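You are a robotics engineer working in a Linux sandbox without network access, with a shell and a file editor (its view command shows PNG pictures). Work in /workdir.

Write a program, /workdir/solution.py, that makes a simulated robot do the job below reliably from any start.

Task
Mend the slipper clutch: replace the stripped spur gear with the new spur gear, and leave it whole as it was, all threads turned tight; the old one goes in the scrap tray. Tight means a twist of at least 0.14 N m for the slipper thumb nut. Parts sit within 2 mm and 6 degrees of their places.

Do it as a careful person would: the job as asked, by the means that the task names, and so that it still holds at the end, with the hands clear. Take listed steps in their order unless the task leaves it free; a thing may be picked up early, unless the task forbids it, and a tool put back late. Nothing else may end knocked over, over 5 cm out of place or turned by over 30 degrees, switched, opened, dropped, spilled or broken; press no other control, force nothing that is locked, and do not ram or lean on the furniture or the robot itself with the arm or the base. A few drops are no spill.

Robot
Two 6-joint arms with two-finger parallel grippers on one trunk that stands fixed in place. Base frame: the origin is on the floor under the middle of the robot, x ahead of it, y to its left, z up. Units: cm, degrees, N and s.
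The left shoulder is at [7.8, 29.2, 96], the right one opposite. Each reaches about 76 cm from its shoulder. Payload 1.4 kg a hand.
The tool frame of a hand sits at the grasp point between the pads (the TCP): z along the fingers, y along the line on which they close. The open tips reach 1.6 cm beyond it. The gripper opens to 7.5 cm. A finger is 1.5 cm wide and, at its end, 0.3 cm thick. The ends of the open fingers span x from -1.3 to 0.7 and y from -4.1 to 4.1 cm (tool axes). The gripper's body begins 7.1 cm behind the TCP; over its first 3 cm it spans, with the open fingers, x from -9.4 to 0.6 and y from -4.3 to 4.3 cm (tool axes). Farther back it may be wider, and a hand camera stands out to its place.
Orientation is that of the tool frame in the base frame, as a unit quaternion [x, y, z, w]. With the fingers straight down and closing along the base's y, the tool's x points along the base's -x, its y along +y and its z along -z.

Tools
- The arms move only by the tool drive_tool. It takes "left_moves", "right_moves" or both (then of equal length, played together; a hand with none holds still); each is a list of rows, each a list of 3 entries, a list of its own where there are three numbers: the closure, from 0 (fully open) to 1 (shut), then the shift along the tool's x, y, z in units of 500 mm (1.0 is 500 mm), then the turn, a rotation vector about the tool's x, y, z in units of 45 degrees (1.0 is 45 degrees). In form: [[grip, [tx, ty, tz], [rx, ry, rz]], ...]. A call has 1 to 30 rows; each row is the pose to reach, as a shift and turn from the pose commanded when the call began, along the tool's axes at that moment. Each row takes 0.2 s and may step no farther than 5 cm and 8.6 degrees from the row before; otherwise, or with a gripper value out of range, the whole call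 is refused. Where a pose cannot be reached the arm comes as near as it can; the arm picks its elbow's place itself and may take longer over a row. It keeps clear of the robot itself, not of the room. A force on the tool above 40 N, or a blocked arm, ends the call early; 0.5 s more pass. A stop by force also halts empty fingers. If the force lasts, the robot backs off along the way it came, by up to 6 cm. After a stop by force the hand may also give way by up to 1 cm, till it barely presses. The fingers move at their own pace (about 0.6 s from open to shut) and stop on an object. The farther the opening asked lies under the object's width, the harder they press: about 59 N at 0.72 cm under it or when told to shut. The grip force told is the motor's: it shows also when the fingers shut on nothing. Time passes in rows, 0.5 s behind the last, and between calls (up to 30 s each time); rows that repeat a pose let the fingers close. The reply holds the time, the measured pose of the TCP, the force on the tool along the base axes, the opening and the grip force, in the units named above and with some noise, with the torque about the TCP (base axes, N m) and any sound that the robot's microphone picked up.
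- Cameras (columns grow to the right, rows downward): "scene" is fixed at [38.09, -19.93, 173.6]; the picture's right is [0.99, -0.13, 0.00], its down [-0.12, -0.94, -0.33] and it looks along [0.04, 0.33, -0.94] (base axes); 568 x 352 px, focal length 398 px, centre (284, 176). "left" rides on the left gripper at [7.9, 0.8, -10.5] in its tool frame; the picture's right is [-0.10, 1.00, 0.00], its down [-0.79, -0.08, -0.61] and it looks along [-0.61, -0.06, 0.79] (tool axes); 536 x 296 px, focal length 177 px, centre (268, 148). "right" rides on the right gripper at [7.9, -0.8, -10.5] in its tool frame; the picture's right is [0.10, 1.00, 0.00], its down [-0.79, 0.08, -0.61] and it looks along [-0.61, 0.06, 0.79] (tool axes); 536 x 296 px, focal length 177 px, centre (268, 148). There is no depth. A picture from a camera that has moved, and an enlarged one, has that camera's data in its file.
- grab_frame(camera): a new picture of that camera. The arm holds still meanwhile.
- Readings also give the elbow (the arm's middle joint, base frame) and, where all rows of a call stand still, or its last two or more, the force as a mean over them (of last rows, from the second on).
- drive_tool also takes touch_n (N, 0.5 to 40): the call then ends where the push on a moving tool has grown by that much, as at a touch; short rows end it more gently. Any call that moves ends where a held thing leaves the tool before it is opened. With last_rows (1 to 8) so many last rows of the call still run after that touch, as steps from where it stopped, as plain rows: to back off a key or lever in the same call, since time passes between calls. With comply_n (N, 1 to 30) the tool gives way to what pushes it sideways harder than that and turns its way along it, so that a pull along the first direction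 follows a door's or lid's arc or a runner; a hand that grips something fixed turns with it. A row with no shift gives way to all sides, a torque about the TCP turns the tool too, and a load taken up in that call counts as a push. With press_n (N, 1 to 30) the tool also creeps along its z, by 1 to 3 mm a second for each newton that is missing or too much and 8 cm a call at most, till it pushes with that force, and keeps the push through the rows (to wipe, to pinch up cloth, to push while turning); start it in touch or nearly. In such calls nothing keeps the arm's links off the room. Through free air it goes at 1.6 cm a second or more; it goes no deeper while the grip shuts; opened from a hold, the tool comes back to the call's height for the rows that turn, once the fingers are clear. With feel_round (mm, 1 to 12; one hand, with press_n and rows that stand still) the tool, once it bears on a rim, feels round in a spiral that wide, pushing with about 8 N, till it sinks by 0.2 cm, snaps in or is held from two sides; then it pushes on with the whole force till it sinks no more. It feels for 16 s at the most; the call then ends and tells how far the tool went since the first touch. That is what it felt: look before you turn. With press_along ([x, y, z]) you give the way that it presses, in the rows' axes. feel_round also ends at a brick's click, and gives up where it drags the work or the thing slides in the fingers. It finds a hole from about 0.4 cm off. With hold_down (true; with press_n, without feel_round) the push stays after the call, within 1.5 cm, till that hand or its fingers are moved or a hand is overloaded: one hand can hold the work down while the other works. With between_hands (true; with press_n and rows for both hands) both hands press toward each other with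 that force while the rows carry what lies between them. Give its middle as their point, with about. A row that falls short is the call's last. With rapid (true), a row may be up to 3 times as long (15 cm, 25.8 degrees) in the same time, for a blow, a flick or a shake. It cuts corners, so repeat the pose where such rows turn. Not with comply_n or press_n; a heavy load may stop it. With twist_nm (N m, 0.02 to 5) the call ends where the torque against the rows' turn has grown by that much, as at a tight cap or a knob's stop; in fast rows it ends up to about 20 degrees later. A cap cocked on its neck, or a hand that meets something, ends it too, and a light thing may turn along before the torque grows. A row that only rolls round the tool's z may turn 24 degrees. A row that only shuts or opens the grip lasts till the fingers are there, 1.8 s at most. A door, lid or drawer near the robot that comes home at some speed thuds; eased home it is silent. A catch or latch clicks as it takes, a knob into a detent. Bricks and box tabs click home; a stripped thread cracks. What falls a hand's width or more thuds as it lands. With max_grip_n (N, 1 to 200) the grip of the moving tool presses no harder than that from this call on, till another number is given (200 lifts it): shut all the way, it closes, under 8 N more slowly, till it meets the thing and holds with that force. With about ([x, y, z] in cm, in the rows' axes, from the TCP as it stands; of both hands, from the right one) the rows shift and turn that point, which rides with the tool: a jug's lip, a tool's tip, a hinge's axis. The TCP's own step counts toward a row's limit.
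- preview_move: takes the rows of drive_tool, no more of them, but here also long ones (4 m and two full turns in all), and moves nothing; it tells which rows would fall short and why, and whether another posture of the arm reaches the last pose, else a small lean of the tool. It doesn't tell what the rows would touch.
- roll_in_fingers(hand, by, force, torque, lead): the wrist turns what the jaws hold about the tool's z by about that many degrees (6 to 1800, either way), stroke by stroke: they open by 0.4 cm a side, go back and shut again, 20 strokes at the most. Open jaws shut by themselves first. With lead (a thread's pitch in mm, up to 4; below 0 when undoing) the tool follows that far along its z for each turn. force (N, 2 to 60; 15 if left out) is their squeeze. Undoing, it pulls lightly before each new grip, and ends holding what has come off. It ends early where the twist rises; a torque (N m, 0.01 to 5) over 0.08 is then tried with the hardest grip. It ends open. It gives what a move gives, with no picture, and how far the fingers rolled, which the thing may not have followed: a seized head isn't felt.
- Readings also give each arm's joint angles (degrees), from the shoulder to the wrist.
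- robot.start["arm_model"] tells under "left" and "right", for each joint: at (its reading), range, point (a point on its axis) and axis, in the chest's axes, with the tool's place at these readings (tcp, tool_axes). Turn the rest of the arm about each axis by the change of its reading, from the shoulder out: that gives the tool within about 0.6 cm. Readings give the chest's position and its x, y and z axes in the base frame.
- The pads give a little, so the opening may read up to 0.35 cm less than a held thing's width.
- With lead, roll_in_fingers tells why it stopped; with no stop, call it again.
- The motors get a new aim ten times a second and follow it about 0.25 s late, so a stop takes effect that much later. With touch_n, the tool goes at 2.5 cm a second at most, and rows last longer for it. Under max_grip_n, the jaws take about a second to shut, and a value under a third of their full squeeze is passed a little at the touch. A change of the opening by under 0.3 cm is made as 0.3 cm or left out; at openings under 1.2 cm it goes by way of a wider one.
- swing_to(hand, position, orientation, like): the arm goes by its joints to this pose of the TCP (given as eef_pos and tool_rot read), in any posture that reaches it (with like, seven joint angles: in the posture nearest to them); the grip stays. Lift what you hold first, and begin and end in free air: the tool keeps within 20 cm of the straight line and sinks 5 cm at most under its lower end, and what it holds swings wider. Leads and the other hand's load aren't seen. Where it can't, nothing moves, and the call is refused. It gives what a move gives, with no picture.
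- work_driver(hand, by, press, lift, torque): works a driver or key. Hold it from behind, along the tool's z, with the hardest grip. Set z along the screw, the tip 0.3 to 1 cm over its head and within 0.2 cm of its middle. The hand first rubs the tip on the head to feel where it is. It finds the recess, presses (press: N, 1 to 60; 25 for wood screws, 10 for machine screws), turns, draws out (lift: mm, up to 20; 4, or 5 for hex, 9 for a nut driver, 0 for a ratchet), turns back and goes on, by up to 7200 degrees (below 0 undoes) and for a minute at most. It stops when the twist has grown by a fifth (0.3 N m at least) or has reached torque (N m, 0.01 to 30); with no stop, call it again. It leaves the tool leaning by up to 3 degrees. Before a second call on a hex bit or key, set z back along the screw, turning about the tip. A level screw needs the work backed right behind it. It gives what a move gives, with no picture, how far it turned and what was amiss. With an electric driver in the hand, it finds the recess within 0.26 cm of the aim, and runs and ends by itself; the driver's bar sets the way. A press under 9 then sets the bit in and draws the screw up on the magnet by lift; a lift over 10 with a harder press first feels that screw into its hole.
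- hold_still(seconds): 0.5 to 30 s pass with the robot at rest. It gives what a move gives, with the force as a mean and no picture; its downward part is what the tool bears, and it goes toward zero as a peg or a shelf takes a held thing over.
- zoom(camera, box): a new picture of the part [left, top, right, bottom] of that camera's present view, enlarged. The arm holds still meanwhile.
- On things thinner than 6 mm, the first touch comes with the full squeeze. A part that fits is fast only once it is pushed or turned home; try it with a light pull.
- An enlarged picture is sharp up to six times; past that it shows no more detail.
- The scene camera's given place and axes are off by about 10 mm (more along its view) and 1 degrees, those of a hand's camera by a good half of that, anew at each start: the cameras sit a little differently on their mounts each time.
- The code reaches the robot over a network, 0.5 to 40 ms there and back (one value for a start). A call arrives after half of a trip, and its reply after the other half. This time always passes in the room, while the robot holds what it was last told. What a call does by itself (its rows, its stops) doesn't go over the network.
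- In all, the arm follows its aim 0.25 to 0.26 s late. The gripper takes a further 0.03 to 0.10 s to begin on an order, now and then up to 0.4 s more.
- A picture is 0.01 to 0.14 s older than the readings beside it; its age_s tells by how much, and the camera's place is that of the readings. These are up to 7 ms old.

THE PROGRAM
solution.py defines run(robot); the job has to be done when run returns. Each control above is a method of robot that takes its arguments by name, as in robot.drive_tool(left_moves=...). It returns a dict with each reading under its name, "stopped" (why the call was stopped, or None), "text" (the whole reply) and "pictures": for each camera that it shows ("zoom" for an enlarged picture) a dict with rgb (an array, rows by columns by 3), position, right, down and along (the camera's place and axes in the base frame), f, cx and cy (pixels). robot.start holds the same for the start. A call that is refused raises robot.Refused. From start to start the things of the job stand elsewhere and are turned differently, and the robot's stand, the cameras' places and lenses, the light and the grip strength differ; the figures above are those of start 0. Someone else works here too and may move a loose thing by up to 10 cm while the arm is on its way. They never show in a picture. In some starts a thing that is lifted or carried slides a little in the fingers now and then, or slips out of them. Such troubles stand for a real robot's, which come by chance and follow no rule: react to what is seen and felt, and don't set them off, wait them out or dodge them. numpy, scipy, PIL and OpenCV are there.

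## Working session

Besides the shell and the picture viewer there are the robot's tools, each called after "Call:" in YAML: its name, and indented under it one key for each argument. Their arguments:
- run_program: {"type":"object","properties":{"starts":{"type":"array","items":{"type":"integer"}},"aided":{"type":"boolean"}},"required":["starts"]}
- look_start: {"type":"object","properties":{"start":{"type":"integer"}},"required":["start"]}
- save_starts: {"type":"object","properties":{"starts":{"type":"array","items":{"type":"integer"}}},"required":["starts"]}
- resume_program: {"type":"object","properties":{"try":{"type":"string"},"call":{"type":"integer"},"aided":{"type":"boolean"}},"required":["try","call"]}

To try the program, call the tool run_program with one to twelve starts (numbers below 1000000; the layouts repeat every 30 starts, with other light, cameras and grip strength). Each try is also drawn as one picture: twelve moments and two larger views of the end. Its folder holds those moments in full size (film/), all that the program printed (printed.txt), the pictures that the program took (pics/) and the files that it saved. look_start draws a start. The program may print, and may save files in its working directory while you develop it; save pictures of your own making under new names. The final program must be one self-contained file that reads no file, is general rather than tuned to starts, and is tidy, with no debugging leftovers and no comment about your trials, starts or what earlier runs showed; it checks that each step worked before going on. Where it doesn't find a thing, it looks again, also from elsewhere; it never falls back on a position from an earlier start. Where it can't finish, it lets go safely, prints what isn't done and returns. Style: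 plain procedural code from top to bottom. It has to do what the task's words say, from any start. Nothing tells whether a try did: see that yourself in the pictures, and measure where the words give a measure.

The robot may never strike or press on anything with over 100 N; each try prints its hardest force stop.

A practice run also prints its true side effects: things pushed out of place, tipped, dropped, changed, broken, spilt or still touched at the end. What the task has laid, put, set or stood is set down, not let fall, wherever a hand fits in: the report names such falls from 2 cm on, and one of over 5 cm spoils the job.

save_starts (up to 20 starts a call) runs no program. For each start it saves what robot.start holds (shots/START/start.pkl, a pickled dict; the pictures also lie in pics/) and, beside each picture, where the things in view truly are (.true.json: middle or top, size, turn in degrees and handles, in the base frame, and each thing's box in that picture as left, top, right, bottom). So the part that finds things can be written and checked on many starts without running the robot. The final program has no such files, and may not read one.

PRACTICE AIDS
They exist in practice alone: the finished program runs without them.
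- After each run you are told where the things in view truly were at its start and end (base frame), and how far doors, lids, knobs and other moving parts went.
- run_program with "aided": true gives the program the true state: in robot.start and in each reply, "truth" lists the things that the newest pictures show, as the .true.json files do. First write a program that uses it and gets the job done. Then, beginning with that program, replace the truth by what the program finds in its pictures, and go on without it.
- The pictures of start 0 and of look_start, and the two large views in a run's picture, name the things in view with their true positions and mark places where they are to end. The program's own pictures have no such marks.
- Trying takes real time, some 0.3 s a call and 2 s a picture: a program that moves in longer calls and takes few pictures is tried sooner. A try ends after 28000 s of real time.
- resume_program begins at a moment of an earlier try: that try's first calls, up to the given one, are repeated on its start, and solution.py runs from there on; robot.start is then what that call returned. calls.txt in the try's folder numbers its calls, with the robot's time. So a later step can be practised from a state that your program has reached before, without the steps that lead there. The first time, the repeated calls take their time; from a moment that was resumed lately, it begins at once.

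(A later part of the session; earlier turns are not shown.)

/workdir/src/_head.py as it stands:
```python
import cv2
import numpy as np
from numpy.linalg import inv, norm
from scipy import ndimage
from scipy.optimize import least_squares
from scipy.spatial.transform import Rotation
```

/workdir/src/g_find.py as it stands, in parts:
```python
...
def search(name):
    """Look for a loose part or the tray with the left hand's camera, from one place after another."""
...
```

```bash
cd /workdir && cat src/f_room.py src/d_look.py
```

```text
# ---------------------------------------------------------------- room to move
# An obstacle is an upright block: x, y, yaw, half length, half width, corner radius, top.

TABLE, TRAY_FLOOR, TRAY_RIM, TRAY_HALF = -1.6, 0.4, 2.4, 5.5
MAT_HALF = np.array([22.0, 13.0])
SHAFT, SHAFT_TIP = np.array([0.0, 1.0, 0.0]), 10.71
PEGS = [(-16.5, -7), (-16.5, 1), (-16.5, 8.5), (-0.5, -8.5), (7, -8.5)]
TRANSMISSION = [(-6.7, 1, 0, 3.5, 3.5, 3.5, 4.0), (-6.7, 1, 0, 0.7, 0.7, 0.7, 5.0), (-10, 1, 0, 0.7, 0.7, 0.7, 4.0),
                (-3.3, 1, 0, 0.7, 3.2, 0.7, 4.0), (-1.5, 1, 0, 3.0, 2.3, 0.5, 4.0), (1.6, 1, 0, 4.2, 2.5, 1.6, 5.4),
                (0, 1, 0, 1.7, 1.7, 1.7, 6.5), (3.5, 1, 0, 0.9, 0.9, 0.9, 7.5)]


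def block_points(xs, ys, zs):
    return np.stack(np.meshgrid(xs, ys, zs), -1).reshape(-1, 3)


def finger_points(side, opening):
    points = []
    for back in (0, 0.3, 0.7, 1.2, 1.8, 2.6, 3.5, 4.7, 6, 7.3, 8.7):
        thick = np.interp(back, [0, 1.8, 3.5, 8.7], [0.25, 0.55, 1.3, 1.8])
        points.append(block_points(np.linspace(0.6, -0.55 - 0.95 * back, 4 + int(back / 2)),
                                   side * (opening / 2 + np.array([0, thick])), [1.6 - back]))
    return np.vstack(points)


def hand_points(arm, opening):
    """Points of the fingers, and of the gripper's body and camera, in the tool frame."""
    fingers = np.vstack([finger_points(side, width) for side in (-1, 1) for width in np.atleast_1d(opening)])
    body = block_points(np.linspace(-9.4, 0.6, 8), np.linspace(-4.3, 4.3, 7), [-7.1, -8.6])
    wrist = block_points(np.linspace(-9.4, 0.6, 6), np.linspace(-4.8, 4.8, 6), [-10.5, -13])
    camera = carry(arm["eye"], block_points([-2.2, 0, 2.2], [-2.2, 0, 2.2], [-2.6, 0.3]))
    return fingers, np.vstack([body, wrist, camera, (camera + [0, 0, -12]) / 2])


def part_points(name):
    return np.vstack([ring_outline(radius, height, 16)[0] for radius, *heights in SOLIDS[name] for height in heights])


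def block_distance(points, block, hollow=False):
    x, y, yaw, length, width, radius, top = block
    local = np.abs((points - [x, y, 0]) @ yaw_matrix(yaw))[..., :2] - [length - radius, width - radius]
    side = norm(np.maximum(local, 0), axis=-1) + np.minimum(local.max(-1), 0) - radius
    side = np.abs(side + 0.2) - 0.2 if hollow else side
    above = points[..., 2] - top
    return np.where((side > 0) & (above > 0), np.hypot(side, above), np.maximum(side, above))


def tray_block(top):
    return (*job["tray"][:2, 3], bearing(job["tray"][:, 0]), TRAY_HALF, TRAY_HALF, 0.8, top)


def floor_distance(points):
    """Height of points over the table, the mat or the tray's floor."""
    gaps = [points[..., 2] - TABLE, block_distance(points, (0, 0, 0, *MAT_HALF, 0.2, 0))]
    if "tray" in job:
        gaps.append(block_distance(points, tray_block(job["tray"][2, 3] + TRAY_FLOOR)))
    return np.min(gaps, 0)


def clutch_blocks():
    """The shaft and the parts that are on it."""
    sizes = [(0.3, SHAFT_TIP)] + [(SOLIDS[name][0][0] + 0.2, foot + SOLIDS[name][-1][2]) for name, foot in job["stack"].items()]
    return [(*SHAFT[:2], 0, radius, radius, radius, top) for radius, top in sizes]


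def obstacle_distance(points, ignored=()):
    """Distance of points from all that stands on the table; the leaflet leans back behind the mat."""
    blocks = TRANSMISSION + [(x, y, 0, 0.3, 0.3, 0.3, 0.6) for x, y in PEGS] + clutch_blocks() * ("clutch" not in ignored)
    for name, pose in job["lying"].items():
        if name not in ignored:
            body = carry(pose, part_points(name))
            radius = norm(body[:, :2] - body[:, :2].mean(0), axis=1).max()
            blocks = blocks + [(*body[:, :2].mean(0), 0, radius, radius, radius, body[:, 2].max())]
    gaps = [block_distance(points, block) for block in blocks]
    gaps.append(np.maximum(MAT_HALF[1] + 2 + 0.3 * points[..., 2] - points[..., 1], points[..., 2] - 25))
    if "tray" in job:
        gaps.append(block_distance(points, tray_block(job["tray"][2, 3] + TRAY_RIM), hollow=True))
    return np.min(gaps, 0)


def clearance(arm, poses, opening, ignored=(), held=None):
    """Room that the hand, and a (name, pose in the hand) that it holds, have at these poses."""
    fingers, body = hand_points(arm, opening)
    if held:
        fingers = np.vstack([fingers, carry(held[1], part_points(held[0]))])
    fingers, body = [np.array([carry(pose, points) for pose in poses]) for points in (fingers, body)]
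    sunk = floor_distance(fingers).min()
    return min(obstacle_distance(fingers, ignored).min(), obstacle_distance(body, ignored).min() - 0.5,
               floor_distance(body).min() - 0.5, sunk if sunk < -0.25 else np.inf)


def outward(arm, point):
    """Heading from the arm's base to a point."""
    return bearing(point - carry(inv(job["mat"]), arm["points"][0]))


def reaching_angles(arm, pose, elbow=23):
    """Joint angles that reach this pose with some degrees to spare and the elbow bent, or None."""
    goal = job["mat"] @ pose
    swing = bearing(goal[:3, 3] - arm["points"][0])
    roll = wrap(bearing(goal[:, 1]) - 90 - swing, 360)
    if abs(roll) > 125:
        return None
    angles, reached = solve_angles(arm, goal, np.radians([-swing, 25, 75, 60, 90, roll]))
    return angles if reached and joint_room(arm, angles) > 2 and elbow < np.degrees(angles[2]) < 135 else None


def reaches(arm, poses):
    return all(reaching_angles(arm, pose) is not None for pose in poses)


def body_allows(arm, poses):
    """Ask the robot whether its own body is in the way of these poses, which the joints reach."""
    origin = inv(forward(arm, arm["aim"])[0])
    steps = [origin @ forward(arm, reaching_angles(arm, pose))[0] for pose in poses]
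    reply = call("preview_move", **{arm["side"] + "_moves": [tool_row(arm, step) for step in steps]})
    say("preview", reply["text"][:200]) if "short" in reply["text"] else None  #D
    return "short" not in reply["text"]


def raised(pose, height):
    return frame([0, 0, height]) @ pose


def drawn_in(arm, pose, distance):
    return frame(yaw_matrix(outward(arm, pose[:3, 3]))[:, 0] * -distance) @ pose


def rise(arm, height, step=1.0):
    """Go straight up, or up and inward where the arm is too short for that."""
    start = true_pose(arm)
    paths = (joint_path(arm, between(start, drawn_in(arm, raised(start, height), inward * height), step))
             for inward in (0, 0.3, 0.7, 1.5))
    drive(arm, next((path for path in paths if path), None))


def via_angles(arm, pose, height):
    """Joint angles at this height over a pose, drawn in as far as the arm needs; none if it is that high."""
    lift = height - pose[2, 3]
    options = (reaching_angles(arm, drawn_in(arm, raised(pose, lift), inward)) for inward in (0, 1, 2.5, 5, 8, -3))
    return [] if lift < 0.5 else [angles for angles in options if angles is not None][:1]


def travel(arm, goal):
    """Go to a pose by the lowest way that is clear, rising and sinking at its ends."""
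    start, end = true_pose(arm), reaching_angles(arm, goal, 10)
    if end is None:
        raise RuntimeError("the %s arm cannot reach where it has to go" % arm["side"])
    at_ends, best = clearance(arm, [start, goal], finger_gap(arm), held=arm["holds"]), (-np.inf, None)
    for height in (0, 4, 7, 10, 13, 15, 18, 22):
        path = [read_angles(arm)]
        for stop in via_angles(arm, start, height) + via_angles(arm, goal, height) + [end]:
            shares = row_shares(gap(true_pose(arm, stop), true_pose(arm, path[-1])), 2.2)
            path += list(path[-1] + np.outer(shares, stop - path[-1]))
        room = clearance(arm, [true_pose(arm, angles) for angles in path], finger_gap(arm), held=arm["holds"])
        if room > best[0] + 0.05:
            best = (room, path)
        if room > min(1.2, at_ends - 0.05):
            break
    say("travel", height, round(best[0], 2), round(at_ends, 2)) if best[0] < 0.8 else None  #D
    if best[0] < min(0, at_ends - 0.3):
        raise RuntimeError("no clear way for the %s arm" % arm["side"])
    drive(arm, best[1])


def first_usable(arm, poses, opening, ignored=(), held=None, rooms=(0.9, 0.3, 0.0), lift=3.0):
    """The first of these poses that the hand can come down to with room around it, or None."""
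    known = {}
    for room in rooms:
        for number, pose in enumerate(poses):
            way = [raised(pose, lift), raised(pose, lift / 3), pose]
            if number not in known:
                known[number] = clearance(arm, way, opening, ignored, held)
            if known[number] >= room:
                if reaches(arm, way[::2]) and body_allows(arm, way[::2]):
                    return pose
                known[number] = -np.inf
    return None


def approach(arm, goal, lift, tolerance):
    """Come down to a pose, again with a trimmed aim while it is missed, and rest there."""
    trim = np.zeros(3)
    for attempt in range(3):
        if attempt:
            move(arm, raised(goal, lift), 1.0)
        move(arm, frame(trim) @ goal, 0.45)
        relax(arm)
        miss = goal[:3, 3] - true_pose(arm)[:3, 3]
        say("approach", attempt, miss)  #D
        if norm(miss[:2]) < tolerance and abs(miss[2]) < 0.2:
            break
        trim = np.clip(trim + 0.6 * miss, -0.7, 0.7)

# ---------------------------------------------------------------- looking with a hand's camera

UPPER_MIDDLE = np.array([268, 74])


def line_outline(start, end, count):
    return np.linspace(start, end, count), np.tile(unit(np.subtract(end, start)), (count, 1))


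def ring_outline(radius, height, count=48):
    angles = np.arange(count) * 2 * np.pi / count
    ring = np.c_[np.cos(angles), np.sin(angles), np.zeros(count)]
    return radius * ring + [0, 0, height], np.c_[-ring[:, 1], ring[:, 0], ring[:, 2]]


def joined(outlines):
    return [np.vstack([outline[k] for outline in outlines]) for k in (0, 1)]


def finger_outline(side, opening):
    """Edges of one finger's end in the tool frame."""
    y = 0.5165 * opening
    parts = [line_outline([0.62, y + 0.192, 1.4], [0.62, y + 0.451, -0.04], 24),
             line_outline([0.6, y + 0.07, 1.57], [0.6, y + 0.15, 1.57], 6)]
    if opening > 1:
        parts.append(line_outline([0.35, y - 0.09, 1.6], [-0.35, y - 0.09, 1.6], 10))
    return [part * [1, side, 1] for part in joined(parts)]


def enlarged(arm, middle, times):
    """An enlarged picture about a pixel of the hand's camera."""
    size = np.array(arm["lens"]["rgb"].shape[1::-1])
    corner = np.round(np.clip(middle - size / times / 2, 0, size - size / times))
    box = np.r_[corner, corner + np.floor(size / times)].astype(int).tolist()
    return make_view(call("zoom", camera=arm["side"], box=box)["pictures"]["zoom"])


def pixel_of(arm, point):
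    """Where the hand's camera now sees a point of the tool frame."""
    return project(arm["lens"], point, arm["eye"])


def calibrate_eye(arm):
    """Find the camera's true seat on the hand from the open and the shut fingertips."""
    views = []
    for opening in (0, FULL_OPENING):
        set_fingers(arm, opening)
        views.append(dict(enlarged(arm, pixel_of(arm, [0, 0, 1.0]), 3.35), opening=opening))
    eye, step = arm["eye"], np.zeros(6)
    doubt = np.r_[[1.0] * 3, [0.012] * 3]
    tips = np.array([[0.6, -4, 1.57], [0.6, 4, 1.57]])
    seen = [project(views[1], tip, eye)
            + best_shift(edge_map(views[1], *outline_pixels(views[1], finger_outline(side, FULL_OPENING), eye), 70))[0]
            for side, tip in zip((-1, 1), tips)]
    step = least_squares(lambda x: np.r_[np.ravel(project(views[1], tips, nudged(eye, x)) - seen), x / doubt], step).x

    def draw(view, numbers):
        return outline_pixels(view, joined([finger_outline(side, view["opening"]) for side in (-1, 1)]),
                              nudged(eye, numbers))

    step, share = fit_outline(views, draw, step, doubt, (8, 8, 5, 5, 3, 3, 2, 2), np.zeros(6))
    say("eye", arm["side"], step, share)  #D
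    if share > 0.6:
        arm.update(eye=nudged(eye, step), calibrated=True)


def height_doubt(arm):
    terms = offset_terms(*forward(arm, read_angles(arm)))
    return float(np.clip(3 * np.sqrt(terms[2] @ arm["spread"] @ terms[2]), 0.5, 3))


def placed(arm, view):
    """Add to a fresh view of a hand's camera where the camera, the hand and its load are."""
    tool = true_pose(arm)
    view.update(pose=tool @ arm["eye"], tool=tool, opening=finger_gap(arm), load=arm["holds"])
    job.setdefault("views", {})[len(LOG) - 1] = {k: view[k] for k in ("pose", "tool", "opening", "load")}  #D
    return view


def locate(arm):
    """Take a picture of the mat and learn from its grid where the hand truly is. Returns the view."""
    view = enlarged(arm, UPPER_MIDDLE, 2)
    pose = grid_pose(view, true_pose(arm) @ arm["eye"], height_doubt(arm))
    say("locate", arm["side"], None if pose is None else gap(pose @ inv(arm["eye"]), true_pose(arm)) * [1, 1, 1, 57, 57, 57])  #D
    if pose is not None:
        learn_offsets(arm, pose @ inv(arm["eye"]))
        job.setdefault("looks", []).append((arm["side"], read_angles(arm), pose @ inv(arm["eye"]), len(job.get("moves", []))))  #D
    return placed(arm, view)


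def close_view(arm, point, times):
    """An enlarged picture of a point of the mat frame."""
    return placed(arm, enlarged(arm, pixel_of(arm, carry(inv(true_pose(arm)), point)), times))


def wide_view(arm):
    return placed(arm, make_view(call("grab_frame", camera=arm["side"])["pictures"][arm["side"]]))
```

```bash
cd /workdir && cat src/g_find.py
```

```text
# ---------------------------------------------------------------- finding the things

MAT_HEIGHT = 76.6
LOOKOUTS = [((34, 15, 102), -25, 10), ((30, 2, 102), -50, 12), ((36, 24, 105), -5, 25), ((26, 14, 102), -40, 5),
            ((22, -4, 102), -65, 15)]


def uncovered(view, shapes):
    """The pixels of a view that none of these convex shapes covers."""
    cover = np.zeros(view["rgb"].shape[:2], np.uint8)
    for points in shapes:
        pixels = np.clip(project(view, points), -5000, 5000)
        cv2.fillConvexPoly(cover, cv2.convexHull(pixels.astype(np.int32)), 1)
    return cv2.dilate(cover, np.ones((5, 5), np.uint8)) == 0


def free_pixels(view):
    """The part of a view that the hand and its load do not cover."""
    shapes = [finger_points(-1, view["opening"]), finger_points(1, view["opening"]),
              block_points([-9.4, 0.6], [-6, 6], [-7.1, -9])]
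    if view["load"]:
        shapes.append(carry(view["load"][1], 1.1 * part_points(view["load"][0])))
    return uncovered(view, [carry(view["tool"], points) for points in shapes])


def rounded_outline(half, radius, height):
    """The straight sides of a level rectangle with round corners."""
    return joined([[part @ yaw_matrix(90 * k) for part in
                    line_outline([half[k % 2], radius - half[1 - k % 2], height], [half[k % 2], half[1 - k % 2] - radius, height], 20)]
                   for k in range(4)])


def open_pixels(view):
    """The part of a view that neither the hand nor the transmission covers."""
    return free_pixels(view) & uncovered(view, [
        np.vstack([ring_outline(radius, height, 12)[0] + corner for height in (top - 4, top)
                   for corner in block_points([x - length + radius, x + length - radius], [y - width + radius, y + width - radius], [0])])
        for x, y, _, length, width, radius, top in TRANSMISSION + clutch_blocks()])


def evidence(view, mask, points):
    """1 where a point shows the mask's colour, -1 where it does not, 0 where it is not seen."""
    signs = np.pad(np.where(mask, 1.0, -1.0) * free_pixels(view), 1)
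    pixels = np.clip(project(view, points) + 1, 0, np.array(signs.shape[::-1]) - 1).astype(int)
    return signs[pixels[..., 1], pixels[..., 0]]


def best_match(view, cues, places, yaws):
    """The level pose at which (points, mask, weight) cues fit a view best, and how well."""
    scores = np.array([sum(weight * evidence(view, mask, places[:, None] + points @ yaw_matrix(yaw).T).mean(1)
                           for points, mask, weight in cues) for yaw in yaws])
    yaw, place = np.unravel_index(np.argmax(scores), scores.shape)
    return frame(places[place], yaw_matrix(yaws[yaw])), scores.max() / sum(abs(cue[2]) for cue in cues)


def border_points(half, height, count):
    corners = np.c_[np.array([[1, 1], [-1, 1], [-1, -1], [1, -1], [1, 1]]) * half, [height] * 5]
    return np.vstack([np.linspace(a, b, count + 2)[1:-1] for a, b in zip(corners, corners[1:])])


def find_mat(arm):
    """Set the mat frame from the grid's lines, the mat's border and the transmission on it."""
    job["mat"] = frame([0, 0, MAT_HEIGHT])
    view = enlarged(arm, UPPER_MIDDLE, 2)
    claimed = true_pose(arm) @ arm["eye"]
    rays, directions, _ = grid_line_points(view)
    steep = (unit(rays) @ claimed[:3, :3].T)[:, 2] < -0.5
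    if steep.sum() < 300:
        return False
    lines = line_bearings(rays[steep], directions[steep], claimed[:3, :3])
    grid = frame(claimed[:3, 3] * [1, 1, 0], turn([0, 0, np.angle(np.exp(4j * lines).sum()) / 4]))
    camera = grid_pose(view, inv(grid) @ claimed, 3.0)
    if camera is None:
        return False
    view = wide_view(arm)
    view.update(pose=camera, tool=camera @ inv(arm["eye"]))
    mat = colour_mask(view, "mat")
    cues = [(border_points(MAT_HALF - 0.6, 0, 16), mat, 2), (border_points(MAT_HALF + 0.7, 0, 16), mat, -2),
            (border_points([10, 7.5], 0, 6), mat, 1), (block_points([-8, -6, -4], [-0.5, 1, 2.5], [3.2]), mat, -1),
            (ring_outline(2.2, 7.3, 12)[0] + SHAFT, mat, -1),
            (ring_outline(0.7, 10.5, 12)[0] + SHAFT, colour_mask(view, "nut"), 0.5),
            (ring_outline(1.3, 7.6, 12)[0] + SHAFT, colour_mask(view, "plate"), 0.5)]
    span = np.arange(-45, 46.0)
    board, score = best_match(view, cues, block_points(span, span, [0]), [0, 90, 180, 270])
    say("mat", (job["mat"] @ grid @ board)[:3, 3], bearing((grid @ board)[:, 0]), score)  #D
    if score < 0.34:
        return False
    job["mat"] = job["mat"] @ grid @ board
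    learn_offsets(arm, inv(board) @ view["tool"])
    return True


def floor_height(point):
    return 0.0 if np.all(np.abs(point[:2]) < MAT_HALF) else TABLE


def colour_spots(view, name, height):
    """Patches of a thing's colour on the table, as (pixel, place at this height, area in square cm)."""
    mask = colour_mask(view, name) & open_pixels(view)
    _, _, stats, middles = cv2.connectedComponentsWithStats(mask.astype(np.uint8))
    spots = []
    for count, pixel in zip(stats[1:, cv2.CC_STAT_AREA], middles[1:] + 0.5):
        place = on_level(view, pixel, height)
        local = carry(inv(view["pose"]), place)
        if count > 2 and abs(place[0]) < 36 and -28 < place[1] < MAT_HALF[1] + 2:
            spots.append((pixel, place, count * local[2] ** 3 / norm(local) / view["f"] ** 2))
    return spots


def find_tray(view):
    """Update the tray's pose from its red silhouette and its rim; tells whether enough of it was seen."""
    spots = [spot for spot in colour_spots(view, "tray", 1.2) if spot[2] > 3]
    if sum(spot[2] for spot in spots) < 10:
        return False
    free = open_pixels(view)
    red, mat = colour_mask(view, "tray") & free, colour_mask(view, "mat") & free
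    votes = red - 1.5 * mat - 0.05 * free
    box = np.vstack([ring_outline(0.6, height, 8)[0] + corner for height in (0, TRAY_RIM)
                     for corner in block_points(*[[0.6 - TRAY_HALF, TRAY_HALF - 0.6]] * 2, [0])])
    rim = joined([rounded_outline([half, half], 0.8, TRAY_RIM) for half in (TRAY_HALF, TRAY_HALF - 0.3)])

    def pose_of(numbers):
        return frame([*numbers[:2], level], yaw_matrix(numbers[2]))

    def covered(image, numbers):
        pixels = project(view, carry(pose_of(numbers), box)) - 0.5
        cover = np.zeros(image.shape, np.uint8)
        cv2.fillConvexPoly(cover, cv2.convexHull(np.clip(pixels * 16, -1e5, 1e5).astype(np.int32)), 1, shift=4)
        return image[cover > 0].sum()

    place = max(spots, key=lambda spot: spot[2])[1]
    best, level = np.r_[place[:2], 0], floor_height(place)
    for step, yaws in ((1.2, np.arange(-45, 45, 10)), (0.4, np.arange(-9, 10, 3)), (0.12, np.arange(-2, 3))):
        shifts = np.arange(-3, 4) * step
        best = max(best + block_points(shifts, shifts, yaws), key=lambda numbers: covered(votes, numbers))
    starts, fits = [best] + ([np.r_[job["tray"][:2, 3], bearing(job["tray"][:, 0])]] if "tray" in job else []), []
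    for start in starts:
        seen = evidence(view, free, carry(pose_of(start), rim[0])) > 0
        if seen.sum() > 40:
            numbers, share = fit_outline([view], lambda _, numbers: drawn(view, [part[seen] for part in rim], pose_of(numbers)),
                                         start, [0.5, 0.5, 5], (4, 3, 2, 2))
            say("tray", numbers, round(share, 2), round(covered(votes, numbers) / covered(votes, best), 2), round(covered(red, numbers) / covered(free, numbers), 2), truth("tray"))  #D
            if covered(votes, numbers) > 0.75 * covered(votes, best) and covered(red, numbers) > 0.5 * covered(free, numbers):
                fits.append((share, numbers))
    share, numbers = max(fits, key=lambda fit: fit[0], default=(0, None))
    if share > 0.4:
        job["tray"] = pose_of(numbers)
    return share > 0.4


def middle_of(name, pose):
    return carry(pose, [0, 0, SOLIDS[name][-1][2] / 2])


def lean_of(pose):
    return np.degrees(np.arccos(np.clip(pose[2, 2], -1, 1)))


def looks_right(view, name, pose, share):
    """Whether a fit lies on edges, shows the part's colour and hides the mat; glare may spoil one of these."""
    radius, _, height = SOLIDS[name][-1]
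    body = carry(pose, np.vstack([ring_outline(0.6 * radius, height / 2, 12)[0], ring_outline(0.9 * radius, height / 4, 12)[0]]))
    covering = evidence(view, colour_mask(view, "mat"), body).mean() < 0
    coloured = np.mean(evidence(view, colour_mask(view, name), body) > 0) > 0.1
    return share > 0.36 and sum([share > 0.5, covering, coloured]) > 1


def resting_guesses(view, name, pixel):
    """Poses in which a part seen at this pixel may rest: upright on a level, or leaning on the mat's edge."""
    half, guesses = SOLIDS[name][-1][2] / 2, []
    for level in [0, TABLE] + ([job["tray"][2, 3] + TRAY_FLOOR] if "tray" in job else []):
        place = on_level(view, pixel, level + half) - [0, 0, half]
        if np.abs(floor_distance(place + ring_outline(0.5, 0, 4)[0])).min() < 0.05:
            guesses.append(frame(place))
    for axis, side in ((0, -1), (0, 1), (1, -1), (1, 1)) if "gear" in name else ():
        down = side * np.eye(3)[axis]
        for lean in np.radians(np.arange(19, 56, 4)):
            foot = down * (MAT_HALF[axis] - TABLE / np.tan(lean) - 2.65 * np.cos(lean))
            pose = frame(foot + [0, 0, TABLE + 2.65 * np.sin(lean)], turn(np.cross([0, 0, 1], down) * lean))
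            shift = on_level(view, pixel, middle_of(name, pose)[2]) - middle_of(name, pose)
            if abs(shift[axis]) < 1.2:
                guesses.append(frame(shift) @ pose)
    return guesses


def fit_loose(view, name, guesses, reach):
    """The pose of a part that lies about as one of these guesses has it, or None."""
    poses = search_part(view, name, [pose for guess in guesses for pose in spun(name, guess)], reach)
    spin, fits = 0.3 if name in SPINS else 1e-4, []
    for pose in poses[:5]:
        if lean_of(pose) < 1:
            fit, share = refine_part(view, name, pose, [1, 1, 0.003, 0.0005, 0.0005, spin])
            fits.append((share + 0.12, share, fit))
        if "gear" in name:
            fit, share = refine_part(view, name, pose, [1, 1, 0.15, 0.1, 0.1, spin], reaches=(5, 4, 3, 3, 2, 2))
            fits.append((share, share, fit))
    _, share, pose = max(fits, key=lambda fit: fit[0], default=(0, 0, frame()))
    say("loose", name, pose[:3, 3], round(lean_of(pose), 1), round(share, 2), truth(name))  #D
    return pose if looks_right(view, name, pose, share) else None


def part_view(arm, name, point):
    """A picture that is enlarged to show a part at this point with some room around it."""
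    distance = norm(point - carry(true_pose(arm), arm["eye"][:3, 3]))
    return close_view(arm, point, np.clip(1.55 * distance / (2 * SOLIDS[name][0][0] + 2.6), 2, 6))


def look_from(arm, target, swing=0):
    """Bring the hand's camera to a place from which it sees this point from afar. Returns its view, or None."""
    heading = outward(arm, target) + swing + job["sidestep"]
    poses = []
    for tilt in (20, 5, 35, -8):
        back = 29 * np.tan(np.radians(tilt + 17)) - 13.1 * np.cos(np.radians(tilt - 53))
        poses.append(hand_pose(target * [1, 1, 0] + yaw_matrix(heading) @ [-back, 0, 20], heading, tilt))
    pose = first_usable(arm, poses, finger_gap(arm), rooms=[1.5], lift=0)
    if pose is None:
        return None
    travel(arm, pose)
    return locate(arm)


def spot_part(arm, name, views):
    """Look closer at the likeliest patches of a part's colour in these views; note where the part lies."""
    radius, height = SOLIDS[name][0][0], SOLIDS[name][-1][2]
    size, tried = 2.2 * radius ** 2 + radius * height, []
    spots = [spot for view in views for spot in colour_spots(view, name, height / 2) if 0.06 * size < spot[2] < 2.5 * size]
    for _, place, _ in sorted(spots, key=lambda spot: abs(np.log(spot[2] / size))):
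        if len(tried) < 3 and all(norm(place - other) > 1 for other in tried):
            tried.append(place)
            close = part_view(arm, name, place)
            pose = fit_loose(close, name, resting_guesses(close, name, project(close, place)), 40)
            if pose is not None:
                job["lying"][name] = pose
                return True
    return False


def search(name):
    """Look for a loose part or the tray with the left hand's camera, from one place after another."""
    arm = take_turn("left")
    set_fingers(arm, arm["opening"] if arm["holds"] else FULL_OPENING)
    job["lying"].pop(name, None)
    for x, y, swing in ((7, -5, 0), (-9, 7, 0), (5, 6, 20), (-9, -4, 0), (14, -11, -20), (-3, -14, -30), (16, 5, 25)):
        nearer = look_from(arm, np.array([x, y, 0.0]), swing)
        if nearer:
            wide = wide_view(arm)
            tray_seen = find_tray(wide)
            if tray_seen if name == "tray" else spot_part(arm, name, [nearer, wide]):
                return
    job["missing"] = name
    raise RuntimeError("the %s is nowhere to be seen" % name)


def rest_pose(arm):
    place, heading = ([26, 32, 101], 5) if arm["side"] == "left" else ([15, -49, 101], -65)
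    return inv(job["mat"]) @ hand_pose(place, heading, 10)


def take_turn(side):
    """One arm works at a time; the other waits at its own side."""
    if job["working"] != side:
        travel(job[job["working"]], rest_pose(job[job["working"]]))
        job["working"] = side
    arm = job[side]
    for target in ([0, -6, 0], [8, -3, 0], [-8, -3, 0]):
        if not arm["calibrated"] and look_from(arm, np.array(target, float)):
            calibrate_eye(arm)
            forget_offsets(arm)
            locate(arm)
    if not arm["calibrated"]:
        raise RuntimeError("the %s hand's camera cannot make out its fingers" % side)
    return arm


def survey(_):
    """Find the mat, the tray and the new gear."""
    arm = job["left"]
    move(job["right"], rest_pose(job["right"]))
    for place, heading, tilt in LOOKOUTS:
        move(arm, inv(job["mat"]) @ hand_pose(place, heading, tilt))
        if not arm["calibrated"]:
            calibrate_eye(arm)
        if arm["calibrated"] and find_mat(arm):
            search("new gear")
            if "tray" not in job:
                search("tray")
            return
    raise RuntimeError("the mat with the transmission is nowhere to be seen")
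```

```bash
cd /workdir && cat dev/harness.py dev/brief.sh dev/ed.py build.py; ls runs | tail -30
```

```text
# ---- dev harness
import pickle
np.set_printoptions(precision=3,suppress=True,linewidth=220)
LOG=[]
NOTES=open('notes.txt','w')
def say(*a): print(f"[{len(LOG)-1}] t={job['readings'].get('t')}",*a,file=NOTES,flush=True)
class Rec:
    def __init__(s,robot):
        s.r=robot; s.start=robot.start; s.Refused=robot.Refused; LOG.append(('start',{},robot.start))
    def __getattr__(s,n):
        def f(**k):
            r=getattr(s.r,n)(**k)
            LOG.append((n,k,r))
            return r
        return f
_run=run
def run(robot):
    import traceback
    try: _run(Rec(robot))
    except Exception:
        traceback.print_exc(file=NOTES); NOTES.flush(); print('EXC',traceback.format_exc()[-300:])
    pickle.dump(LOG,open('log.pkl','wb'))
    pickle.dump({k:v for k,v in job.items() if k!='robot'},open('job.pkl','wb'))
NAMES={'nut':'thumb nut','spring':'slipper spring','plate':'outer slipper','old gear':'stripped','new gear':'new spur','shaft':'inner slipper','trans':'transmission','tray':'scrap tray'}
def truth(name):
    T=[t for t in job['readings'].get('truth',[]) if 'centre' in t]
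    B=[t for t in T if t['name']=='repair board']
    if B: job['tmat']=frame([*B[0]['centre'][:2],76.6],yaw_matrix(-45))
    for t in T:
        if NAMES[name] in t['name'] and 'tmat' in job: return f"<{name} {np.round(carry(inv(job['tmat']),t['centre']),2).tolist()} y{t['yaw']:.0f} t{t['tilt']:.0f}>"
    return ''
def proof(arm,tilt):
    out=[];h0=heading_of(arm);c=nut_centre(arm,tilt);t0=reading(arm,'torque')[2]
    for d in (1.0,2.0):
        drive(arm,joint_path(arm,[frame(c)@grip_pose('nut',h0-d,tilt)]*3));out.append((d,round(float(h0-heading_of(arm)),1),float(reading(arm,'torque')[2])))
    return float(t0),out
#!/bin/bash
# brief.sh run...: the unusual lines of the notes
for r in "$@"; do echo "--- $r"; grep -E 'SETBACK|STOPPED|Traceback|Error|locate .* None|tighten|preview|mat \[|  File' $r/notes.txt | cut -c1-${W:-200} | awk '/locate/{n++;next}{print}END{print "blind locates:",n+0}'; 
awk '/ hold /{for(i=1;i<=NF;i++){if($i=="slid")s=$(i+1); if($i=="tipped"){t=$(i+1);sh=$(i+2)}} if(s>0.09||t>5||sh<0.5)print}' $r/notes.txt | cut -c1-200; echo "plunges: $(grep -c plunge $r/notes.txt)"; done
def sub(p,pairs):
    s=open(p).read()
    for a,b in pairs:
        assert a in s,(p,a)
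        s=s.replace(a,b)
    open(p,'w').write(s)
def cut(p,a,b,new):
    s=open(p).read();i=s.index(a);j=s.index(b,i) if b else len(s)
    open(p,'w').write(s[:i]+new+s[j:])
import sys,glob,re
mode=sys.argv[1]
parts=['src/_head.py']+sorted(glob.glob('src/[a-z]_*.py'))
src=''.join(open(f).read()+('\n' if i else '') for i,f in enumerate(parts))
if mode=='final':
    src=''.join(l for l in src.splitlines(True) if not l.rstrip().endswith('#D')).rstrip()+'\n'
else:
    if mode!='dev': src+=open(mode).read()
    src+=open('dev/harness.py').read()
compile(src,'solution.py','exec')
open('solution.py','w').write(src)
print(len(src.splitlines()),'lines')
024_start8
025_start8
026_start8
027_start0
027_start1
027_start11
027_start12
027_start14
027_start15
027_start16
027_start2
027_start5
027_start6
027_start7
027_start9
028_start7
029_start7
030_start7
031_start14
031_start17
031_start19
031_start20
031_start21
031_start23
031_start24
031_start26
031_start27
031_start28
031_start6
031_start7
```

```bash
cd /workdir && cp -r src src_bak_031 && grep -E "back |=====|SETBACK|height|closed|hold " runs/031_start21/notes.txt | head -50 | cut -c1-200; for r in runs/031_*; do grep -A1 tighten $r/notes.txt | head -3 | cut -c1-260; done
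```

```text
[0] t=0.0 ===== find the transmission and the new gear
[14] t=13.8 ===== take off the thumb nut
[19] t=18.8 height nut 0.04 0.0
[28] t=38.2 back [-0.012 -0.148 -0.217] <nut [-0.0, 0.99, 10.4] y98 t0> <trans [-2.4, 0.99, 5.3] y-45 t0>
[32] t=51.4 back [0.101 0.029 0.022] <nut [-0.0, 0.99, 10.4] y-119 t0> <trans [-2.4, 0.99, 5.3] y-45 t0>
[36] t=64.2 back [-0.104  0.139 -0.058] <nut [-0.0, 0.99, 10.5] y25 t0> <trans [-2.4, 0.99, 5.3] y-45 t0>
[40] t=76.3 back [-0.033 -0.121  0.049] <nut [-0.0, 0.99, 10.5] y166 t0> <trans [-2.4, 0.99, 5.3] y-45 t0>
[44] t=89.4 back [ 0.138 -0.012 -0.098] <nut [-0.0, 0.99, 10.5] y-48 t0> <trans [-2.4, 0.99, 5.3] y-45 t0>
[48] t=102.5 back [-0.064 -0.091  0.   ] <nut [-0.0, 0.99, 10.6] y97 t0> <trans [-2.4, 0.99, 5.3] y-45 t0>
[52] t=115.6 back [-0.077 -0.063 -0.016] <nut [-0.0, 0.99, 10.6] y-119 t0> <trans [-2.4, 0.99, 5.3] y-45 t0>
[56] t=127.9 back [-0.039  0.002 -0.037] <nut [-0.0, 0.99, 10.7] y26 t0> <trans [-2.4, 0.99, 5.3] y-45 t0>
[60] t=141.2 back [-0.088  0.028 -0.075] <nut [-0.0, 0.99, 10.7] y170 t0> <trans [-2.4, 0.99, 5.3] y-45 t0>
[64] t=154.2 back [ 0.149 -0.001  0.149] <nut [-0.0, 0.99, 10.7] y-46 t0> <trans [-2.4, 0.99, 5.3] y-45 t0>
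[68] t=167.1 back [0.025 0.051 0.073] <nut [-0.0, 0.99, 10.8] y97 t0> <trans [-2.4, 0.99, 5.3] y-45 t0>
[72] t=180.1 back [-0.126  0.026 -0.124] <nut [-0.0, 0.99, 10.8] y-119 t0> <trans [-2.4, 0.99, 5.3] y-45 t0>
[76] t=192.9 back [ 0.005 -0.111 -0.008] <nut [-0.0, 0.99, 10.9] y25 t0> <trans [-2.4, 0.99, 5.3] y-45 t0>
[80] t=206.3 back [-0.045  0.003 -0.074] <nut [-0.0, 0.99, 10.9] y170 t0> <trans [-2.4, 0.99, 5.3] y-45 t0>
[84] t=219.2 back [ 0.062 -0.035  0.031] <nut [-0.0, 0.99, 10.9] y-46 t0> <trans [-2.4, 0.99, 5.3] y-45 t0>
[88] t=232.5 back [0.128 0.006 0.03 ] <nut [0.14, 0.99, 10.9] y97 t0> <trans [-2.4, 0.99, 5.3] y-45 t0>
[92] t=244.7 back [-0.034 -0.025 -0.005] <nut [0.07, 0.92, 10.9] y-119 t0> <trans [-2.4, 0.99, 5.3] y-45 t0>
[96] t=255.8 back [0.07  0.077 0.267] <nut [3.04, 1.34, 7.9] y75 t176> <trans [-2.4, 0.99, 5.3] y-45 t0>
[99] t=257.4 height nut -0.33 0.77
[99] t=257.4 height nut -0.18 0.94
[99] t=257.4 SETBACK the nut has not come up to the shaft's end <nut [3.04, 1.34, 7.9] y75 t176>
[103] t=258.7 height nut -1.61 0.48
[113] t=265.7 ===== take off the spring
[118] t=271.6 height spring -0.05 0.01
[127] t=284.7 closed spring 1.02 <spring [0.07, 0.92, 9.2] y-36 t0>
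[131] t=287.2 hold spring [ 0.522 -0.     2.172] slid 0.013 tipped 0.1 0.79 [ 0.102  1.22  11.945] <spring [-0.0, 0.99, 12.6] y-35 t0>
[135] t=292.9 hold spring [ 0.522 -0.     2.172] slid 0.008 tipped 0.9 0.78 [-4.873 -7.262  2.199] <spring [-4.88, -7.28, 2.9] y-39 t0>
[141] t=298.8 ===== take off the outer plate
[146] t=304.5 height plate 0.09 0.0
[155] t=318.1 closed plate 1.62 <plate [-0.0, 0.99, 7.9] y-41 t0>
[159] t=320.9 hold plate [0.198 0.    2.098] slid 0.008 tipped 0.3 0.85 [-0.038  1.107 11.672] <plate [-0.14, 0.99, 12.3] y-40 t0>
[163] t=325.7 hold plate [0.198 0.    2.098] slid 0.006 tipped 0.6 0.84 [-9.816  8.879  2.313] <plate [-9.83, 8.84, 2.9] y-30 t0>
[169] t=332.0 ===== put the stripped gear in the scrap tray
[174] t=336.9 height old gear -0.03 0.02
[177] t=343.3 closed old gear 5.12 <old gear [0.07, 1.06, 6.9] y-41 t1>
[181] t=346.6 hold old gear [0.217 0.    2.093] slid 0.01 tipped 0.8 0.71 [-0.12   1.044 11.799] <old gear [-0.07, 0.92, 12.1] y-41 t1>
[185] t=353.0 hold old gear [0.217 0.    2.093] slid 0.02 tipped 1.0 0.69 [-11.722  -5.865   2.215] <old gear [-11.67, -5.87, 2.6] y-6 t1>
[202] t=371.7 closed old gear 5.21 <old gear [-11.88, -6.08, 0.4] y-6 t0>
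[206] t=373.7 hold old gear [-0.162  0.     1.78 ] slid 0.006 tipped 0.6 0.78 [-11.894  -5.932   3.036] <old gear [-11.88, -6.08, 3.5] y-6 t0>
[210] t=377.3 hold old gear [-0.162  0.     1.78 ] slid 0.008 tipped 0.6 0.77 [-11.398  -5.899   2.278] <old gear [-11.38, -5.87, 2.7] y-11 t0>
[224] t=390.8 closed old gear 5.18 <old gear [-11.53, -6.01, 0.4] y-12 t0>
[228] t=392.8 hold old gear [-0.007  0.     1.924] slid 0.01 tipped 0.2 0.75 [-11.612  -5.841   3.145] <old gear [-11.53, -5.87, 3.5] y-12 t0>
[232] t=396.0 hold old gear [-0.007  0.     1.924] slid 0.009 tipped 0.1 0.76 [-11.665  -5.964   2.287] <old gear [-11.6, -5.94, 2.7] y-12 t0>
[238] t=401.6 SETBACK the old gear is not in the tray <old gear [-11.6, -6.08, 0.4] y-12 t0>
[250] t=414.2 closed old gear 5.21 <old gear [-11.53, -6.15, 0.4] y-12 t0>
[254] t=416.2 hold old gear [0.115 0.    1.856] slid 0.01 tipped 0.1 0.79 [-11.545  -6.025   3.104] <old gear [-11.46, -6.08, 3.5] y-12 t0>
[258] t=419.3 hold old gear [0.115 0.    1.856] slid 0.009 tipped 0.1 0.75 [-11.388  -6.12    2.232] <old gear [-11.38, -6.15, 2.6] y-12 t0>
[431] t=747.1 tighten 0.07 [0.   0.12 0.19 0.23 0.22 0.3 ] <nut [0.0, 0.99, 10.3] y-5 t0> <trans [-2.4, 0.99, 5.3] y-45 t0>
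[434] t=749.6 locate left [-0.01   0.015 -0.075 -0.07   0.197  0.076]
[428] t=755.2 tighten 0.07 [0.   0.21 0.13 0.12 0.15 0.15 0.07 0.21 0.18 0.23 0.24 0.29] <nut [0.0, 0.99, 10.3] y-7 t0> <trans [-2.4, 0.99, 5.3] y-45 t0>
[431] t=757.5 locate left [-0.128  0.062 -0.148 -0.114  0.     0.07 ]
[393] t=698.6 tighten 0.06 [0.    0.195 0.205 0.235 0.325] <nut [-0.0, 0.99, 10.3] y-30 t0> <trans [-2.4, 0.99, 5.4] y-45 t0>
[396] t=701.5 locate left [ 0.072 -0.105 -0.056 -0.063  0.191 -0.223]
[466] t=766.1 tighten 0.07 [0.   0.11 0.09 0.14 0.27 0.19 0.19 0.36] <nut [-0.14, 0.99, 10.4] y-29 t0> <trans [-2.55, 0.99, 5.4] y-46 t0>
[469] t=768.5 locate left [-0.238 -0.261 -0.144  0.026  0.238 -0.12 ]
[425] t=734.3 tighten 0.06 [0.    0.205 0.065 0.145 0.045 0.055 0.145 0.175 0.225 0.205 0.175 0.205 0.245 0.215 0.285 0.245] <nut [-0.07, 1.06, 10.3] y-25 t0> <trans [-2.47, 1.06, 5.3] y-45 t0>
[428] t=737.0 locate left [ 0.002 -0.093 -0.098  0.014  0.19  -0.171]
[417] t=730.2 tighten 0.06 [0.   0.08 0.07 0.24 0.23 0.23 0.15 0.27 0.22 0.29 0.32] <nut [0.0, 0.99, 10.3] y-105 t0> <trans [-2.47, 1.06, 5.3] y-45 t0>
[420] t=732.7 locate left [ 0.005 -0.118 -0.117 -0.096  0.183 -0.155]
[398] t=726.9 tighten 0.06 [0.    0.215 0.205 0.245 0.335] <nut [0.07, 1.06, 10.3] y-34 t0> <trans [-2.4, 1.13, 5.3] y-45 t0>
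[401] t=729.4 locate left [ 0.016 -0.099 -0.086  0.294  0.083 -0.222]
[438] t=758.9 tighten 0.07 [0.   0.14 0.22 0.27 0.23 0.26 0.22 0.3 ] <nut [0.0, 0.99, 10.3] y-34 t0> <trans [-2.4, 0.99, 5.3] y-45 t0>
[441] t=761.3 locate left [ 0.003 -0.047 -0.194 -0.11   0.183 -0.106]
[408] t=726.9 tighten 0.08 [0.    0.135 0.155 0.195 0.195 0.235 0.265 0.355] <nut [0.07, 1.06, 10.3] y-23 t0> <trans [-2.33, 1.06, 5.3] y-45 t0>
[411] t=729.3 locate left [ 0.086 -0.077 -0.049 -0.171 -0.096 -0.169]
[404] t=699.8 tighten 0.06 [0.    0.135 0.145 0.235 0.195 0.195 0.235 0.225 0.305] <nut [0.0, 0.99, 10.3] y-9 t0> <trans [-2.47, 1.06, 5.3] y-45 t0>
[407] t=702.2 locate left [-0.07  -0.039 -0.127  0.043  0.012  0.013]
[403] t=724.3 tighten 0.06 [0.    0.115 0.185 0.205 0.215 0.255 0.255 0.165 0.235 0.245 0.415] <nut [-0.0, 0.99, 10.3] y-25 t0> <trans [-2.4, 0.99, 5.3] y-45 t0>
[404] t=726.1 STOPPED left hand out of reach, approached as far as the arm can
```

```bash
cd /workdir && cat > /tmp/sh.py <<'E'
import re,glob,collections,numpy as np
D=collections.defaultdict(list);F=[]
for f in glob.glob('runs/027_*/notes.txt')+glob.glob('runs/031_*/notes.txt'):
    for l in open(f):
        m=re.search(r'loose (.*?) \[(.*?)\] (\S+) (\S+) (?:<.*?\[(.*?)\])?',l)
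        if m:
            p=np.array(m[2].split(),float);s=float(m[4])
            t=np.array(m[5].split(','),float) if m[5] else None
            if t is not None and np.linalg.norm((p-t)[:2])<0.6: D[m[1]].append(s)
            else: F.append((f[5:16],m[1],s,p.round(1).tolist(),None if t is None else t.tolist()))
for k,v in D.items(): print(k,len(v),np.percentile(v,[0,5,25,50]).round(2))
for x in F:
    if x[2]>0.3: print(x)
E
python3 /tmp/sh.py; grep -n "def colour_mask" -B3 -A22 src/c_vision.py
```

```text
new gear 48 [0.71 0.8  0.93 0.98]
nut 45 [0.7  0.74 0.83 0.87]
spring 49 [0.6  0.63 0.76 0.82]
plate 47 [0.59 0.62 0.68 0.73]
old gear 34 [0.62 0.62 0.67 0.69]
('027_start6/', 'spring', 0.45, [9.7, 12.4, 0.0], [0.07, 1.06, 9.8])
('027_start6/', 'spring', 0.44, [10.2, 12.8, 0.0], [0.07, 1.06, 9.8])
('027_start6/', 'spring', 0.42, [10.0, 12.7, 0.0], [0.07, 1.06, 9.8])
('027_start6/', 'spring', 0.41, [10.0, 12.6, 0.0], [0.07, 1.06, 9.8])
('031_start21', 'nut', 0.41, [13.3, 4.9, 0.4], [3.04, 1.34, 7.9])
34-    return np.all((pixels > margin) & (pixels < np.array([columns, rows]) - margin), -1)
35-
36-
37:def colour_mask(view, name):
38-    """The pixels of one colour. "bluish" is the mat with its bright lines, "mat" its ground alone."""
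39-    smooth = cv2.GaussianBlur(view["rgb"].astype(np.float32), (0, 0), 1.0) + 1
40-    r, g, b = smooth[..., 0], smooth[..., 1], smooth[..., 2]
41-    bluish = (b > 1.08 * r) & (g > 1.04 * r) & (r > 0.36 * b) & (g > 0.6 * b) & (b > 0.93 * g) & (b > 35)
42-    mat = bluish & (b > 1.22 * r) & (g > 1.14 * r) & (b > 60)
43-    level = np.percentile(g[mat], 70) if mat.sum() > 500 else 180.0
44-    low, high = smooth.min(-1), smooth.max(-1)
45-    return {"bluish": bluish, "mat": mat & (g > 0.5 * level),
46-            "nut": (r < 0.42 * b) & (g < 0.68 * b) & (b > 40),
47-            "plate": (b < 0.42 * r) & (g > 0.55 * r) & (g < 1.02 * r) & (r > 45),
48-            "spring": (g > 1.35 * r) & (g > 1.15 * b) & (g > 25),
49-            "tray": (g < 0.52 * r) & (b < 0.58 * r) & (r > 50),
50-            "new gear": (low > 0.8 * high) & (low > min(0.95 * level, 205)) & (r > 0.88 * b),
51-            "old gear": (low > 0.62 * high) & (high < 0.8 * level) & ~mat}[name]
52-
53-
54-# ---------------------------------------------------------------- camera pose from the mat's grid
55-
56-def grid_line_points(view):
57-    """Rays to the middles of the bright lines on the mat, their directions and their strengths."""
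58-    rgb = view["rgb"]
59-    light = np.log(rgb[..., 0].astype(np.float32) * 0.6 + rgb[..., 1].astype(np.float32) * 0.4 + 8)
```

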